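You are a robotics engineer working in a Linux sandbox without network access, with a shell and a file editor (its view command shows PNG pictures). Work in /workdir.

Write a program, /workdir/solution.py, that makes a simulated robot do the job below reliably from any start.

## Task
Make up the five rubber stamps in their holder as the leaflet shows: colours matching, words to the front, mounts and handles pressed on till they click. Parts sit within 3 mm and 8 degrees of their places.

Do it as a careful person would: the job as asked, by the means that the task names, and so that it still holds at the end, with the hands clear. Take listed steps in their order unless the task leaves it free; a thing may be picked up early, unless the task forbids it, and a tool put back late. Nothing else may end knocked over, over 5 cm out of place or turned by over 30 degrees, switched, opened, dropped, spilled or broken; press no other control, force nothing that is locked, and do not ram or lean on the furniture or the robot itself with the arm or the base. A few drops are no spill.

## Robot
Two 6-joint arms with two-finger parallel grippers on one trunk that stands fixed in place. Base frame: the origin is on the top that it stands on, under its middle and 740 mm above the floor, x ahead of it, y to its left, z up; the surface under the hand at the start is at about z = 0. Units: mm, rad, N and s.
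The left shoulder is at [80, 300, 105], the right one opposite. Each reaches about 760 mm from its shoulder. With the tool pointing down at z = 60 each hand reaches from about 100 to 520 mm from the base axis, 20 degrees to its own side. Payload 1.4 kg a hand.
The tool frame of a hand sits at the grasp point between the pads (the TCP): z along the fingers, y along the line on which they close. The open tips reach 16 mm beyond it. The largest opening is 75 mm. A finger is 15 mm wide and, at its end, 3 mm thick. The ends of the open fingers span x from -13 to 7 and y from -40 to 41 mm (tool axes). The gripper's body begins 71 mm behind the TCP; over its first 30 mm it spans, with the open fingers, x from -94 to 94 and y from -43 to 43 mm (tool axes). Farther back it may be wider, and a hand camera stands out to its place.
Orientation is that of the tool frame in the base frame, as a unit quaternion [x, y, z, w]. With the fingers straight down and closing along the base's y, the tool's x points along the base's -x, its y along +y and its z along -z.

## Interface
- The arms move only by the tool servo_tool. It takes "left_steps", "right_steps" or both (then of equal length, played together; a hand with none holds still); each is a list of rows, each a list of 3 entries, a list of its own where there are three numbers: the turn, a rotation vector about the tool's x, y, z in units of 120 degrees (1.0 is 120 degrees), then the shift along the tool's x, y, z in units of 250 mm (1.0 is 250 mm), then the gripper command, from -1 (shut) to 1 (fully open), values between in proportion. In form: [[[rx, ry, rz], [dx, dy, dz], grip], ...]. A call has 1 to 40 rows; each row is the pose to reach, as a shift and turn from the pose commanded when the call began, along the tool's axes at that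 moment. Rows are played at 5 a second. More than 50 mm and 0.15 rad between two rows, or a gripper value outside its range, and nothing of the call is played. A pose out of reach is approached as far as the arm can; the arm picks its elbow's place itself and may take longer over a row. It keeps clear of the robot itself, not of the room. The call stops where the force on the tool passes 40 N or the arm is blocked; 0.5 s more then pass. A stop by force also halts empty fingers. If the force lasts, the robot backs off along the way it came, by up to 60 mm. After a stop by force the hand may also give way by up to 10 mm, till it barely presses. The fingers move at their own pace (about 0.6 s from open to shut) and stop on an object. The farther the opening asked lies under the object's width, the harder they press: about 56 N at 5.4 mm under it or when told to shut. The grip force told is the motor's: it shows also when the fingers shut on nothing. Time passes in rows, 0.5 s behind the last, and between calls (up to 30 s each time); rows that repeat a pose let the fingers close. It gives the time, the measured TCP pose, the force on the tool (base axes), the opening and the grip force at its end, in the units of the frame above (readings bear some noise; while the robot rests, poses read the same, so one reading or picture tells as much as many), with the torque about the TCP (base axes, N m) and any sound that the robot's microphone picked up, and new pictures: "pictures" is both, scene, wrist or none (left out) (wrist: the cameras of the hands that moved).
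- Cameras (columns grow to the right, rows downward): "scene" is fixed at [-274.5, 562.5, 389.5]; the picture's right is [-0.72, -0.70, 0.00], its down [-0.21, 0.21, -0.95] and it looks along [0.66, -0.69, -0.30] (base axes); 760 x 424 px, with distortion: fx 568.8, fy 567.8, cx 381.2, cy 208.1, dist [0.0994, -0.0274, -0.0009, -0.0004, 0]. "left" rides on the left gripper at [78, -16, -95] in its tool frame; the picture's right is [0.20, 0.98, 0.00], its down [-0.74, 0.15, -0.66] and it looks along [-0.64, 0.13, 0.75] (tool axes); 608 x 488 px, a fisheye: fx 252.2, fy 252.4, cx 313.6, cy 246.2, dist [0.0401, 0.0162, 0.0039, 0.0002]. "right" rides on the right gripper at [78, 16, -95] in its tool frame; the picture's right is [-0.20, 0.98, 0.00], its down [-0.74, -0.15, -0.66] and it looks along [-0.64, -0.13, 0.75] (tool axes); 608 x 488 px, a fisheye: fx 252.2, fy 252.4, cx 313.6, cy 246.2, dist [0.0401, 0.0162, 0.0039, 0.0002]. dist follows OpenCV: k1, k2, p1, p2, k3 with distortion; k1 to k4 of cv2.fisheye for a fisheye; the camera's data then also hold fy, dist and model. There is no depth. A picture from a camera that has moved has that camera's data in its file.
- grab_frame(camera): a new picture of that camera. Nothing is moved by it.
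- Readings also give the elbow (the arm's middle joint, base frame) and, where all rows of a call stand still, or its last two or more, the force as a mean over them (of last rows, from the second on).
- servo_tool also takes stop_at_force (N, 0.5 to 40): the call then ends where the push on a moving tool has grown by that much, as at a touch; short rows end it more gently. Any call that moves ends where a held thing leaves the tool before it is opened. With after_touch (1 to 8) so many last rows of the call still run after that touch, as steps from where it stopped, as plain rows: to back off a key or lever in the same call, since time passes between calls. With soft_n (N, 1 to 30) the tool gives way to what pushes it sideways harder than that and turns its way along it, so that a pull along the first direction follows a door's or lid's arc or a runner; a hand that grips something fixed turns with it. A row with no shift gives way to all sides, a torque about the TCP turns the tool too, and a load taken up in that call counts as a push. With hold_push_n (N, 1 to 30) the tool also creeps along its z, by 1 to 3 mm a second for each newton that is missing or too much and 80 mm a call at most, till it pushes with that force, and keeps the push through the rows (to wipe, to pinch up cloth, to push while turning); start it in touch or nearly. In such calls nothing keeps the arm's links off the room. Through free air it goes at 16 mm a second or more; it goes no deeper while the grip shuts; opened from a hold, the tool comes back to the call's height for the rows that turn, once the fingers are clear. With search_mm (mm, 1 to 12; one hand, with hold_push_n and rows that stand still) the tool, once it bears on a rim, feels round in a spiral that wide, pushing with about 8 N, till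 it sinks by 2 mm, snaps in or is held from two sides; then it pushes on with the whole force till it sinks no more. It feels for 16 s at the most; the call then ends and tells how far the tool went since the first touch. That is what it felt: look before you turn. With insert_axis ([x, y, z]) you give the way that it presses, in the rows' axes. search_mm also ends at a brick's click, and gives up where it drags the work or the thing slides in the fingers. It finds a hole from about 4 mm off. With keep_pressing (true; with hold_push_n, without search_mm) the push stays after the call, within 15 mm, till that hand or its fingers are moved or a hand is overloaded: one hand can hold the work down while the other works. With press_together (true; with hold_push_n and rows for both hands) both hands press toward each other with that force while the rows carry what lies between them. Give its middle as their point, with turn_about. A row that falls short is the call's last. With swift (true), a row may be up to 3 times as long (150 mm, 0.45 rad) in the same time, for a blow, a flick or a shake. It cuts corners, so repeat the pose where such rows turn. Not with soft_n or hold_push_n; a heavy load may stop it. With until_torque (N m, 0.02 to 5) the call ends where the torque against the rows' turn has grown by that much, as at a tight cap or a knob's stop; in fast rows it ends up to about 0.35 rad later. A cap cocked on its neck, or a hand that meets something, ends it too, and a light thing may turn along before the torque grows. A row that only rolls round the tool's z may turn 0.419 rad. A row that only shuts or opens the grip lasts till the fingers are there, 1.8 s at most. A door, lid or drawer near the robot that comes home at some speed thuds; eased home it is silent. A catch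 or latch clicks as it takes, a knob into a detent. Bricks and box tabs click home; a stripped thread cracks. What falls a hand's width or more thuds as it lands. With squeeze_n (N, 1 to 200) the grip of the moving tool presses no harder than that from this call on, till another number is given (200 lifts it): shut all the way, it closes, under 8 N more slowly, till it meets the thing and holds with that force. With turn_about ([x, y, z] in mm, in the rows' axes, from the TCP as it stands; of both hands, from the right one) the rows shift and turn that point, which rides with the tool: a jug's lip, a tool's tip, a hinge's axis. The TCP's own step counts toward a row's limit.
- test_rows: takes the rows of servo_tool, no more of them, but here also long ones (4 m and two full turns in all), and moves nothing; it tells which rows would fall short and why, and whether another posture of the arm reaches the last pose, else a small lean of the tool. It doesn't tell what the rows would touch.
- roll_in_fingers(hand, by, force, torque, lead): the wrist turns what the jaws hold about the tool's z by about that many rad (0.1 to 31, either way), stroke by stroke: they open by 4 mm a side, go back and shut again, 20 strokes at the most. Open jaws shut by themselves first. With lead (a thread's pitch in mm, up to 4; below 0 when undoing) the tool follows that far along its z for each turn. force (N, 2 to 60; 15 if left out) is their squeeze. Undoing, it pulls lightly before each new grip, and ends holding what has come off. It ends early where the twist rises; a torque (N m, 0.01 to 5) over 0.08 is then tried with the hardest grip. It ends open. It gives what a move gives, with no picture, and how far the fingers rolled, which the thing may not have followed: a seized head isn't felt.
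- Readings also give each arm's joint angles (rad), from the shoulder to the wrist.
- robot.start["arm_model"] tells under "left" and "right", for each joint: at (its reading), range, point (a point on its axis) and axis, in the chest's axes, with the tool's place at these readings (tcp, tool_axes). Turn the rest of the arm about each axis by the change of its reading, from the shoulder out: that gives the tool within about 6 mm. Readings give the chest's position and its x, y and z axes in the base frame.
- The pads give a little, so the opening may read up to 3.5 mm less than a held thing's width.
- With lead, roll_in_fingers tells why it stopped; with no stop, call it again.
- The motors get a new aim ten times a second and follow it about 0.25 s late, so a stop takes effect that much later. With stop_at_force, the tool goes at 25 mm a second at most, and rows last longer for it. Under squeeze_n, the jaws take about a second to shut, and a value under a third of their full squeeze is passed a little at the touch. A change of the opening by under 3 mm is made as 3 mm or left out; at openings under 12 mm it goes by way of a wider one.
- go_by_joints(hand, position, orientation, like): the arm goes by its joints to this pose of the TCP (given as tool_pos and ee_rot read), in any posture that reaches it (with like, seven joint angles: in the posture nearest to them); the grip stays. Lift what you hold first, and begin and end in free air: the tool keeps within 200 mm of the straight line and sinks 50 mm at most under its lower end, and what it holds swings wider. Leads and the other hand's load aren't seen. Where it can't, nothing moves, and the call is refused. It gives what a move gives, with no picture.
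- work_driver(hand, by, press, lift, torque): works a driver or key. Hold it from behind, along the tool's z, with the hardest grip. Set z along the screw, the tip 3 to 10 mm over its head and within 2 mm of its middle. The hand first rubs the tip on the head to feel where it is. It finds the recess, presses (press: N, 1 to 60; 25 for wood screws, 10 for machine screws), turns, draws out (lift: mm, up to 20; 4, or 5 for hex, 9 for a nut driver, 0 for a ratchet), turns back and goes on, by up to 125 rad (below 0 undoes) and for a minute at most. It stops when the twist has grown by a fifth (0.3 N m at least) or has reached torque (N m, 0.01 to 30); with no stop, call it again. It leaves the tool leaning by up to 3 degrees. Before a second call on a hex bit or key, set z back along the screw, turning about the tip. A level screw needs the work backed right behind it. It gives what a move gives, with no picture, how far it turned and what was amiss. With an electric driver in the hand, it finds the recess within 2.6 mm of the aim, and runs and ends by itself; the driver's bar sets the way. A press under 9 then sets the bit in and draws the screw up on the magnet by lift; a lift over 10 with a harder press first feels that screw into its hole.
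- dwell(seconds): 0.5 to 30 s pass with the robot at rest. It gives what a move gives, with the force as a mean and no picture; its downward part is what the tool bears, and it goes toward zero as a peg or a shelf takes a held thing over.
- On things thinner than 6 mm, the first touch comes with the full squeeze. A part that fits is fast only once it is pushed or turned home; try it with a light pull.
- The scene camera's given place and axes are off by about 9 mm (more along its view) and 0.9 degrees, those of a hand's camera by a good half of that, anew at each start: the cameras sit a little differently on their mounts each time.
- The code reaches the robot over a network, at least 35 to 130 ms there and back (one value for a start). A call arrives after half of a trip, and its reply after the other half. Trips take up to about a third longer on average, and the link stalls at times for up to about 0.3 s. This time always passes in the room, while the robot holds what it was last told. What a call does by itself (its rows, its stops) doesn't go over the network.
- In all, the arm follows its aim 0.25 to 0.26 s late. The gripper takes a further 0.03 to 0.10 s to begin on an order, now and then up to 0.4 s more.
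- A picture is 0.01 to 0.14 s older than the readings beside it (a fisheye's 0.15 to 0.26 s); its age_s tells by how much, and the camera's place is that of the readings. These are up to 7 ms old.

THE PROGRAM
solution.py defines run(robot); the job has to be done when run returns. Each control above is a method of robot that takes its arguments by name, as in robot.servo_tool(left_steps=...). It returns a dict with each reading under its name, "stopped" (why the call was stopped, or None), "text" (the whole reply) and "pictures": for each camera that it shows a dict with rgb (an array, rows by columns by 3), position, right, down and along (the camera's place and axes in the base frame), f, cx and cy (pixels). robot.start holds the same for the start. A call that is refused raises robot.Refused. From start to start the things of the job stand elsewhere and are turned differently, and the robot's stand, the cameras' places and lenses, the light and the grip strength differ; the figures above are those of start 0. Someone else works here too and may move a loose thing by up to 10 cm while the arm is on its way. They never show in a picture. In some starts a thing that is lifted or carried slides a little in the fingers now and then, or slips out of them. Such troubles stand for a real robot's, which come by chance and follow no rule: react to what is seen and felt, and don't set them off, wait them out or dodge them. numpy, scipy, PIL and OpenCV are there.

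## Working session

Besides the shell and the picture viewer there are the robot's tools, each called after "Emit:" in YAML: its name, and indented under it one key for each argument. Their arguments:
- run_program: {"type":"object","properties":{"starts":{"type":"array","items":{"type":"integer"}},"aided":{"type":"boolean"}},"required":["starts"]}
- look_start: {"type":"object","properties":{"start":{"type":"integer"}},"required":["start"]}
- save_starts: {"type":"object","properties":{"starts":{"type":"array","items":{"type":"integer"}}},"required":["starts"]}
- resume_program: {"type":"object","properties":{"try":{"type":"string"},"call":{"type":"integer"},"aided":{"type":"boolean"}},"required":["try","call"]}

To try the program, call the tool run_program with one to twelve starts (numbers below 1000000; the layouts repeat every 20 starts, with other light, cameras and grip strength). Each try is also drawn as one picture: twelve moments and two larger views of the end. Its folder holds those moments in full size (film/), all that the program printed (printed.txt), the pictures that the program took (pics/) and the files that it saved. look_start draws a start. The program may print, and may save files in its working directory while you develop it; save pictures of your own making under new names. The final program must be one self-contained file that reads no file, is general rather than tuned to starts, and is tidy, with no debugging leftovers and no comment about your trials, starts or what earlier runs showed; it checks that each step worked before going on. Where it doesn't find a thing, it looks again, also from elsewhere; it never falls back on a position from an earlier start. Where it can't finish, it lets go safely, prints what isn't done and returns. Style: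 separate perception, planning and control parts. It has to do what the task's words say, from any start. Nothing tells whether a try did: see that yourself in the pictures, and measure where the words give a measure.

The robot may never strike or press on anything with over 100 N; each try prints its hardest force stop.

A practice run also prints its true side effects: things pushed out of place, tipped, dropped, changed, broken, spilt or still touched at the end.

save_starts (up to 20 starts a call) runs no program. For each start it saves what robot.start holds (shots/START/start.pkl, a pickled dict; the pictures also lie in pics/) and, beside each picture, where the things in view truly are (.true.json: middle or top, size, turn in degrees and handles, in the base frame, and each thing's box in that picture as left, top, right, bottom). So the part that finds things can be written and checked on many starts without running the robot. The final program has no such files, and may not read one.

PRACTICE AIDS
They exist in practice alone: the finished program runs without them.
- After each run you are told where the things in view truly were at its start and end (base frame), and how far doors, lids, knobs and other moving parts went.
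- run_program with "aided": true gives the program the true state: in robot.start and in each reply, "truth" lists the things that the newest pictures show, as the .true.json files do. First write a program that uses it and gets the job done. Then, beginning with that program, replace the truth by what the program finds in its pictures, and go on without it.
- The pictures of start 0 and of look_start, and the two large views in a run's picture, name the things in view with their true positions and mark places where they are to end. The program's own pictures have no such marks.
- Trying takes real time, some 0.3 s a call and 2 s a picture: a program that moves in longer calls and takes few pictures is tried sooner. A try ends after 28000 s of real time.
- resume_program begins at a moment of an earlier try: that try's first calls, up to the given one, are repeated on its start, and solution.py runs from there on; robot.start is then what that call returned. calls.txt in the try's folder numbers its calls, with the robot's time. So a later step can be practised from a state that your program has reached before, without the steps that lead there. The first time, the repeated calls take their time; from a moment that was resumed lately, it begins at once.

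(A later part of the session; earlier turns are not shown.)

```bash
cd /workdir; cat src/g_planning.py; cat dev/exp4.py
```

```text
# ======================================================================================
# Planning
# ======================================================================================

# Spheres as x, y, z and radius: round the links in their own frames, and round the robot's post.
LINK_SPHERES = {2: np.array([(0, 0, 0, 42), (60, 0, 60, 36), (120, 0, 60, 34), (180, 0, 60, 34)]),
                3: np.array([(0, 0, 0, 44), (45, 0, -65, 38)]), 4: np.array([(0, 0, 0, 50)])}
UPPER_ARM_SPHERES = np.array([(0, 0, z, 42) for z in range(0, 264, 55)])
POST_SPHERES = np.array([(0, 0, z, 60) for z in (0, 20, 40)] + [(0, 0, 75, 52), (0, 0, 105, 44)]
                        + [(-0.42 * rise, 0, 105 + rise, 32) for rise in range(30, 480, 30)])
FINGER_TIPS = np.array([(-7.25, 0, 13.4), (6.3, 0, 15.4), (7.3, 0, 15.1)])
TIP_HEIGHT = 4.5
SEAT_DEPTH = {'die': POCKET_DEPTH, 'mount': DIE_PEG, 'handle': HANDLE_PEG}
PICK_RISE, HOVER = 14.0, 25.0
PICK_GAP, RELEASE_GAP = 14.0, 8.0
TRAVEL_FLOOR, TRAVEL_MARGIN = 18.0, 14.0
STAGING_COST = 4.0
ARM_COST = {'left': 1.5, 'right': 0.0}
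PARKED = {'left': (5, 170, 195, 22), 'right': (-28, 220, 195, 22)}

# Grasps of a part: tool poses in the part's frame, the widths between the fingers, and how awkward they are.
Grasps = namedtuple('Grasps', 'hold width cost')
# A move of a part to a pose in the frame of `onto`, which is None for the table.
Transfer = namedtuple('Transfer', 'side hold width onto goal cost')


def other_side(side):
    return SIDES[side == SIDES[0]]


def polar_pose(side, bearing, radius, height, lean):
    """The tool pointing down and leaning outward, at a bearing in degrees from the arm's base."""
    return (shift(*ARM_BASE[side][:2]) @ turn(Z, np.multiply(bearing, DEG)) @ shift(radius, 0, height)
            @ turn(Y, -np.multiply(lean, DEG)) @ DOWN)


def parked_joints(side):
    return inverse(side, polar_pose(side, *PARKED[side]))


def lean_cost(tool):
    return (np.arccos(np.clip(-tool[..., 2, 2], -1, 1)) / (20 * DEG)) ** 2


def approach(tool, rise):
    """The poses on the way to a tool pose: hovering, straight above it, and there."""
    above = moved(tool, Z * rise)
    return np.stack([above @ shift(z=-HOVER), above, tool])


def hand_spheres(side):
    """Spheres round a shut hand in the tool's frame, and how each moves along y as the fingers open."""
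    finger = []
    for z in (14.5, 8, 0, -10, -22, -35, -48, -60):
        back = np.interp(z, (-40, 13.4), (-53.5, -7.25))
        thickness = np.interp(z, (-55, -46, -12.2, 15), (25, 21.5, 7.5, 2.6))
        finger += [(7.3, 0, z, 0), (7.3, thickness, z, 0), (back / 2, thickness / 2 + 1.3, z, 0), (back, 1.3, z, 0)]
    camera_y = camera_mount(side)[1, 3]
    body = [(x, y, -86, 15) for x in (-80, -55, -30, -8) for y in (-31, 0, 31)]
    body += [(84, camera_y, -101, 24), (50, camera_y, -108, 20), (15, 0, -112, 22), (-44, 0, -115, 36)]
    spheres = np.r_[finger, np.multiply(finger, (1, -1, 1, 1)), body]
    return spheres, np.repeat([0.5, -0.5, 0], (len(finger), len(finger), len(body)))


def corner_points(shape):
    steps = np.array(np.meshgrid((-1, 0, 1), (-1, 0, 1), (-1, 1))).reshape(3, -1).T
    return np.concatenate([transform(box, steps * half) for box, half in shape.boxes])


class Clearance:
    """How far one arm, with what it carries, stays from everything else; the other arm is taken as parked."""

    def __init__(self, world, side, leave_out=(), other_joints=None):
        self.world, self.side = world, side
        load = [thing for thing in world.things if thing.known and thing.parent == side and thing not in leave_out]
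        self.boxes = world.boxes([*leave_out, *load])
        self.hand, self.opens = hand_spheres(side)
        for thing in load:
            points = transform(world.local_pose(thing), corner_points(thing.shape))
            self.hand, self.opens = np.r_[self.hand, np.c_[points, 0 * points[:, 0]]], np.r_[self.opens, 0 * points[:, 0]]
        other = other_side(side)
        frames = world.true_frames(other, parked_joints(other) if other_joints is None else other_joints)
        hand = hand_spheres(other)[0]
        pieces = [(1, UPPER_ARM_SPHERES), *LINK_SPHERES.items(), (6, hand[hand[:, 3] > 0]), (6, np.array([(-10, 0, -25, 55)]))]
        self.spheres = np.concatenate(
            [POST_SPHERES, [(*ARM_BASE[base][:2], z, 50) for base in SIDES for z in (20, 60, 100)]]
            + [np.c_[transform(frames[i], spheres[:, :3]), spheres[:, 3] + 12] for i, spheres in pieces])

    def at(self, joints, opening):
        """For each row of readings, the distance to things and the height of the lowest point."""
        frames = self.world.true_frames(self.side, joints)
        hand = self.hand[:, :3] + Y * (self.opens * np.reshape(opening, (-1, 1)))[..., None]
        points = np.concatenate([transform(frames[6], hand)] + [transform(frames[i], s[:, :3]) for i, s in LINK_SPHERES.items()], 1)
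        radii = np.concatenate([self.hand[:, 3]] + [spheres[:, 3] for spheres in LINK_SPHERES.values()])
        gaps = cdist(points.reshape(-1, 3), self.spheres[:, :3]) - self.spheres[:, 3]
        gaps = np.minimum(gaps.min(1).reshape(points.shape[:2]), self.near(points[:, radii == 0], points[:, radii > 0], radii))
        return (gaps - radii).min(1), (points[..., 2] - radii).min(1)

    def near(self, fine, coarse, radii):
        """Distances to the boxes, leaving out those that are far from all the points."""
        distances = np.zeros((len(fine), len(radii)))
        for points, columns, reach in ((fine, radii == 0, 30), (coarse, radii > 0, 80)):
            low, high = points.min((0, 1)) - reach, points.max((0, 1)) + reach
            close = [(box, half) for box, half in self.boxes
                     if (np.abs(box[:3, 3] - (low + high) / 2) < np.abs(box[:3, :3]) @ half + (high - low) / 2).all()]
            distances[:, columns] = Boxes(close).distance(points)
        return distances


def grasps_of(part, pose):
    """The ways to take a part that has this pose, with the fingers coming from above."""
    axes, upright = pose[:3, :3].T, pose[2, 2] > 0.9
    if part.kind == 'handle':
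        middle, half, floor = transform(pose, KNOB_MIDDLE), np.zeros(3), None
        across = turn(axes[2], np.arange(0, 180, 15) * DEG)[:, :3, :3] @ axes[0] if upright else [unit(np.cross(Z, axes[2]))]
        closings = [(axis, KNOB_WIDTH) for axis in across]
    else:
        box, half = part.shape.boxes[0]
        middle = transform(pose, box[:3, 3])
        floor = middle[2] - np.abs(axes[:, 2]) @ half
        closings = [(axis, 2 * size) for axis, size in zip(axes, half) if abs(axis[2]) < 0.6]
    found = []
    for (axis, width), sign in product(closings, (-1, 1)):
        along = unit(np.cross(sign * axis, -Z))
        straight = make_pose(np.c_[along, sign * axis, np.cross(along, sign * axis)])
        length, tall = np.abs(axes @ along) @ half, np.abs(axes[:, 2]) @ half
        leans = (0, 7, 14, 22, 30, 37, 44, -10, -20, -30, -37, -44)
        offsets = (0,) if floor is None else (0, -0.35, 0.35, -0.7, 0.7)
        skews = (0, -18, 18) if floor is not None and upright else (0,)
        heights = (TIP_HEIGHT,) if upright or floor is None else (TIP_HEIGHT, max(tall - 3, TIP_HEIGHT))
        for lean, offset, skew_by, height in product(leans, offsets, skews, heights):
            if skew_by and lean < 30:
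                continue
            tool = (make_pose(position=middle + along * offset * length) @ turn(Z, skew_by * DEG) @ straight
                    @ turn(Y, -lean * DEG) @ shift(z=-7 if floor is None else -11))
            lowest = transform(tool, FINGER_TIPS)[:, 2].min()
            tool[2, 3] += max(TIP_HEIGHT - lowest, 0) if floor is None else floor + height - lowest
            cost = (offset * length / 7) ** 2 + 12 * bool(skew_by) + 20 * axis[2] ** 2
            found.append((inv(pose) @ tool, width, cost))
    return Grasps(*map(np.array, zip(*found)))


class Planner:
    """Chooses grasps, places and paths in the world as it is known."""

    def __init__(self, world):
        self.world = world
        self.holder = world.things[0]

    def seat_of(self, part):
        """What a part belongs on, and its pose there."""
        if part.kind == 'die':
            return self.holder, shift(POCKET_X[part.colour], 0, HOLDER_SIZE[2] - POCKET_DEPTH)
        kind, height = ('die', DIE_HEIGHT) if part.kind == 'mount' else ('mount', MOUNT_HEIGHT - HANDLE_PEG)
        return next(thing for thing in self.world.things if (thing.kind, thing.colour) == (kind, part.colour)), shift(z=height)

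    def seat_goals(self, part):
        """The same, with every way that the part may be turned there."""
        onto, seat = self.seat_of(part)
        return onto, seat @ turn(Z, np.arange(0, 360, 15 if part.kind == 'handle' else 360) * DEG)

    # ---- how well an arm gets to a pose ----

    def reach_cost(self, side, tool, rise):
        """The cost of nearing the joints' limits and of leaning, which weighs more at a seat."""
        room = joint_room(self.world.joints_for(side, approach(tool, rise))).min(0)
        cost = (np.maximum(0.25 - room, 0) / 0.09) ** 2 + lean_cost(tool) * (1 if rise == PICK_RISE else 3)
        return np.where(room > 0.04, cost, np.inf)

    def crowding_cost(self, clearance, tool, rise, opening):
        """For tool poses in reach, the cost of coming close to things on the way there."""
        cost = np.zeros(len(tool))
        for poses, width in zip(approach(tool, rise), (MAX_OPENING, opening, opening)):
            gap, height = clearance.at(self.world.joints_for(clearance.side, poses), np.minimum(width, MAX_OPENING))
            cost = np.maximum(cost, np.where((gap > 2) & (height > 3), (np.maximum(8 - gap, 0) / 2.5) ** 2, np.inf))
        return cost

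    def pick_costs(self, side, part, pose, grasps):
        tools = pose @ grasps.hold
        cost = grasps.cost + self.reach_cost(side, tools, PICK_RISE)
        ok = np.isfinite(cost)
        if ok.any():
            cost[ok] += self.crowding_cost(Clearance(self.world, side, [part]), tools[ok], PICK_RISE, grasps.width[ok] + PICK_GAP)
        return cost

    def place_cost(self, clearance, part, onto, goal, hold, width):
        """The cost of putting a part down with one grasp."""
        tool, rise = (self.world.pose(onto) @ goal @ hold)[None], self.rise(part, onto)
        cost = self.reach_cost(clearance.side, tool, rise)[0]
        if np.isfinite(cost):
            lift = 0 if onto is None else 8
            cost += self.crowding_cost(clearance, moved(tool, Z * lift), rise - lift, width + RELEASE_GAP)[0]
            tips = transform(goal @ hold, FINGER_TIPS)[:, 2].min() - goal[2, 3]
            cost += np.inf if onto is self.holder and tips < 2.5 else 0
        return cost

    @staticmethod
    def rise(part, onto):
        return PICK_RISE if onto is None else SEAT_DEPTH[part.kind] + 10

    # ---- moving a part ----

    def cheapest(self, part, grasps, costs, onto, goals, goal_costs):
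        """The best pair of a grasp and a goal; `costs` holds those of the grasps for each arm."""
        best = None
        for side, cost in costs.items():
            own, cost = select(grasps, np.isfinite(cost)), cost[np.isfinite(cost)]
            own, cost = select(own, np.argsort(cost)[:300]), np.sort(cost)[:300]
            if not len(cost) or not len(goals):
                continue
            clearance, base = Clearance(self.world, side, [part]), cost + goal_costs[:, None]
            total = base + self.reach_cost(side, (self.world.pose(onto) @ goals)[:, None] @ own.hold, self.rise(part, onto))
            for _ in range(200):
                i, k = np.unravel_index(total.argmin(), total.shape)
                if total[i, k] >= (best.cost if best else np.inf):
                    break
                total[i, k] = np.inf
                full = base[i, k] + self.place_cost(clearance, part, onto, goals[i], own.hold[k], own.width[k])
                if full < (best.cost if best else np.inf):
                    best = Transfer(side, own.hold[k], own.width[k], onto, goals[i], full)
        return best

    def to_seat(self, part, grasps, costs):
        onto, goals = self.seat_goals(part)
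        return self.cheapest(part, grasps, {side: cost + grasps.cost for side, cost in costs.items()}, onto, goals, np.zeros(len(goals)))

    def free_spots(self, part):
        """Bare spots of the table, within the outline of the arms' bases and the things on it."""
        others = [thing for thing in self.world.things if thing.known and thing is not part]
        corners = [self.world.pose(thing)[:2, 3] for thing in others] + [base[:2] for base in ARM_BASE.values()]
        spots = np.array([(x, y, 0.0) for x in range(130, 480, 28) for y in range(-560, 300, 28)])
        room = Boxes(self.world.boxes([part])).distance(spots + 10 * Z)
        keep = (Delaunay(corners).find_simplex(spots[:, :2]) >= 0) & (room > 48)
        return spots[keep], (np.maximum(80 - room[keep], 0) / 20) ** 2

    def to_table(self, part, grasps, costs):
        """The best place to set a part down so that it can be taken to its seat from there."""
        spots, spot_costs = self.free_spots(part)
        here = self.world.pose(part)
        spot_costs += norm(spots - here[:3, 3], axis=1) / 400 + norm(spots - self.world.pose(self.holder)[:3, 3], axis=1) / 400
        spots, spot_costs = spots[np.argsort(spot_costs)[:60]], np.sort(spot_costs)[:60]
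        places = (make_pose(position=spots)[:, None] @ turn(Z, np.arange(0, 360, 30) * DEG)).reshape(-1, 4, 4)
        usual, *others = resting_poses(part.kind, part.colour)
        cost = np.repeat(spot_costs, 12) + STAGING_COST
        onward = cost + self.onward_costs(part, places @ usual)
        best = self.cheapest(part, grasps, costs, None, places @ usual, onward) if len(places) else None
        for rest in others if not best and here[2, 2] < 0.5 else ():
            if abs(rest[2, 2]) < 0.1 and rest[2, :3] @ here[2, :3] < 0.9:
                turned = self.cheapest(part, grasps, costs, None, places @ rest, cost + 60 + rest[2, 3])
                best = min(filter(None, (best, turned)), key=lambda transfer: transfer.cost, default=None)
        return best

    def onward_costs(self, part, poses):
        """Roughly what it will cost to take a part from each of these poses to its seat."""
        grasps = grasps_of(part, resting_poses(part.kind, part.colour)[0])
        onto, goals = self.seat_goals(part)
        costs = np.full(len(poses), 60.0)
        for side in SIDES:
            tools = (self.world.pose(onto) @ goals)[:, None] @ grasps.hold
            there = 2 * grasps.cost + self.reach_cost(side, tools, self.rise(part, onto)).min(0) + ARM_COST[side]
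            best = np.argsort(there)[:16]
            costs = np.minimum(costs, (there[best] + self.reach_cost(side, poses[:, None] @ grasps.hold[best], PICK_RISE)).min(1))
        return costs

    def transfer(self, part):
        """The next move for a part that lies somewhere: to its seat, or to a better place first."""
        pose = self.world.pose(part)
        grasps = grasps_of(part, pose)
        costs = {side: self.pick_costs(side, part, pose, grasps) + ARM_COST[side] for side in SIDES}
        direct = self.to_seat(part, grasps, costs)
        if direct and direct.cost < STAGING_COST + 2:
            return direct
        return min(filter(None, (direct, self.to_table(part, grasps, costs))), key=lambda transfer: transfer.cost, default=None)

    def in_place(self, part):
        """The best grasp to press on a part where it is, or None."""
        pose = self.world.pose(part)
        grasps = grasps_of(part, pose)
        costs = {side: self.pick_costs(side, part, pose, grasps) + 2 * (grasps.cost + lean_cost(pose @ grasps.hold)) for side in SIDES}
        side = min(SIDES, key=lambda side: costs[side].min() + ARM_COST[side])
        best = costs[side].argmin()
        return Transfer(side, *select(grasps, best)[:2], None, None, costs[side][best]) if np.isfinite(costs[side][best]) else None

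    def as_held(self, part, width):
        """The grasp that a part has in the hand now, and its cost for that hand."""
        return Grasps(inv(self.world.local_pose(part))[None], np.array([width]), np.zeros(1)), {part.parent: np.zeros(1)}

    # ---- moving an empty hand ----

    def viewpoint(self, spot, leave_out, tried):
        """An arm and a tool pose for a close, open look at a spot, away from the eyes already tried."""
        blockers, options = Boxes(self.world.boxes(leave_out)), []
        around = spot + np.array([(0, 0, 0), (18, 0, 0), (-18, 0, 0), (0, 18, 0), (0, -18, 0)])
        for side in SIDES:
            bearing = np.arctan2(*(spot - ARM_BASE[side])[1::-1])
            swing, lean, distance = (grid.ravel() for grid in np.meshgrid((0, -35, 35, -70, 70), (0, 14, 28, 40), (175, 215, 270, 340)))
            turns = turn(Z, bearing + swing * DEG) @ turn(Y, -lean * DEG) @ DOWN
            eyes = spot - distance[:, None] * (turns[:, :3, :3] @ unit(np.array([-0.36, 0, 0.93])))
            tools = make_pose(position=eyes) @ turns @ shift(*-camera_mount(side)[:3, 3])
            joints = self.world.joints_for(side, tools)
            ok = joint_room(joints) > 0.08
            if ok.any():
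                gap, height = Clearance(self.world, side).at(joints[ok], MAX_OPENING)
                ok[ok] = (gap > 18) & (height > 40)
            for i in np.flatnonzero(ok):
                cost = distance[i] + 1.5 * lean[i] + 0.3 * abs(swing[i]) + 20 * (side == 'left') + 300 * blockers.hide(eyes[i], around).mean()
                options.append((cost + sum(max(0, 300 - 2.5 * norm(eyes[i] - eye)) for eye in tried), side, tools[i]))
        return min(options, key=lambda option: option[0])[1:] if options else None

    def route(self, side, goal, opening):
        """Readings of the joints that lead to the goal by straight moves with room to spare, or None."""
        ends = np.array([self.world.joints[side], goal])
        raised = []
        for joints in (*ends, ends.mean(0)):
            tool, outward = self.world.true_frames(side, joints)[-1], turn(Z, joints[0])[:3, 0]
            for rise, inward, lean in product((15, 35, 60, 95), (0, 45), (0, 15)):
                turned = turn(np.cross(outward, Z), lean * DEG) @ tool
                raised.append(make_pose(turned[:3, :3], tool[:3, 3] + Z * rise - outward * inward))
        bearing, radius, height = (grid.ravel() for grid in np.meshgrid(np.arange(-140, 141, 20), (200, 310), (130, 190)))
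        ring = inverse(side, polar_pose(side, bearing, radius, height, 20))
        ring[:, 5] = ends[:, 5].mean()
        vias = np.r_[self.world.joints_for(side, np.array(raised)), ring]
        vias = vias[joint_room(vias) > 0.05]
        clearance = Clearance(self.world, side, (), self.world.joints[other_side(side)])

        def spare(joints):
            gap, lowest = clearance.at(joints, opening)
            return np.minimum(gap, lowest - TRAVEL_FLOOR)

        def is_clear(start, end):
            joints = np.linspace(start, end, int(np.abs(end - start).sum() / 0.035) + 2)
            away = cdist(forward(side, joints)[:, :3, 3], places[:2])
            return (spare(joints) > np.minimum((at_ends - 1 + 0.1 * away).min(1), TRAVEL_MARGIN)).all()

        nodes = np.r_[ends, vias[spare(vias) > TRAVEL_MARGIN]]
        places, at_ends = forward(side, nodes)[:, :3, 3], spare(ends)
        lengths, checked = cdist(places, places) + 40 * cdist(nodes, nodes) + 30, set()
        while True:
            before = dijkstra(lengths, indices=1, return_predecessors=True)[1]
            if before[0] < 0:
                return None
            path = [0]
            while path[-1] != 1:
                path.append(before[path[-1]])
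            for a, b in zip(path, path[1:]):
                if (a, b) not in checked and not is_clear(nodes[a], nodes[b]):
                    lengths[a, b] = lengths[b, a] = np.inf
                    break
                checked.add((a, b))
            else:
                return nodes[path[1:]]


"""fingertip geometry, joint stiffness, pressing"""
import devrun
from common import *
import exp3
def run_(s):
    log=S.LOG;w=s.world
    s.draw_in();s.survey();by={t.name:t for t in s.world.things};arm=s.arms['right'];rec=[]
    for spot,yaw,leans in (((235,-400),-25,(0,-10,-20,-30,10,20,30,0)),((215,-130),30,(0,-10,10))):
      for lean in leans:
        pose=make_pose(position=(*spot,0))@turn(Z,yaw*DEG)@turn(Y,-lean*DEG)@DOWN
        pose[2,3]=-transform(pose*[1,1,1,0],FINGER_TIPS)[:,2].min()
        try:
            s.travel(arm,moved(pose,Z*35));arm.opening=40;arm.descend(pose,12,7);arm.descend(pose,12,7);s.perception.follow_all(s.look(arm))
            arm.descend(pose,12,7);out=[]
            for d in (-3,-7,-12):
                arm.play([moved(arm.aim,Z*(d-(7 if d==-3 else last))*k/4) for k in (1,2,3,4,4)],bearing_on=True);last=d
                r=s.arms['right'].robot.__class__.last
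                rec.append((lean,inverse('right',arm.aim),arm.joints.copy(),np.r_[r['right_ft_force'],r['right_wrist_torque']]))
                out.append('%.1f %s'%(arm.pose()[2,3]-pose[2,3],arm.force))
            log('lean',lean,*out,'slide',(arm.pose()-pose)[:2,3].round(1));arm.play([moved(arm.aim,Z*k) for k in (15,30,40,40)]);arm.opening=75
        except Setback as e: log(lean,e)
    pickle.dump(rec,open('k.pkl','wb'))
    for name in ('green die','green mount','green handle'): s.install(by[name])
def seat(s,arm,part,onto,goal):
    log=S.LOG;depth=SEAT_DEPTH[part.kind];w=s.world
    tool=lambda dx=0,dy=0:w.pose(onto)@goal@shift(dx,dy)@inv(w.local_pose(part))
    rel=lambda:(to_twist(inv(w.pose(onto)@goal)@w.pose(part))/[1,1,1,DEG,DEG,DEG]).round(2)
    s.travel(arm,approach(tool(),depth+10)[0]);s.check_hold(arm,part,onto)
    for i in range(2): arm.descend(tool(),depth+7,depth+3)
    s.check_hold(arm,part,onto)
    if part.kind=='die':
        rec=[]
        for i in range(16):
            arm.descend(tool(),depth+7,depth+3,bearing_on=True);log('  rep',rel(),((arm.joints-inverse(arm.side,arm.aim))/DEG).round(2))
        arm.descend(tool(),depth+7,depth+3)
    for k in range(25):
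        c=np.random.normal(0,min(.4*k**.5,1),2)
        arm.descend(tool(*c),depth+3,-1,bearing_on=True);log('  final',c,rel(),arm.force)
        if rel()[2]<(2.5 if part.kind=='die' else depth-3): return
    raise Setback('no')
def press_home(s,arm):
    a0=arm.aim
    for d in range(5,36,5):
        arm.play([moved(a0,-Z*(d-5+5*k/3)) for k in (1,2,3,3)],bearing_on=True);r=arm.robot.__class__.last
        S.LOG('  push',d,arm.force,r['right_wrist_torque'],arm.pose()[:3,3].round(1),((arm.joints-inverse(arm.side,arm.aim))/DEG).round(1))
        if arm.clicks: break
    arm.play([moved(a0,-Z*d*k/3) for k in (2,1,0,0)],bearing_on=True);S.LOG('  relax',arm.force,arm.pose()[:3,3].round(1))
    return arm.clicks>0
S.Job.seat=seat;S.Job.run=run_;S.Job.press_home=press_home;devrun.CALLS=False
run=devrun.run
```

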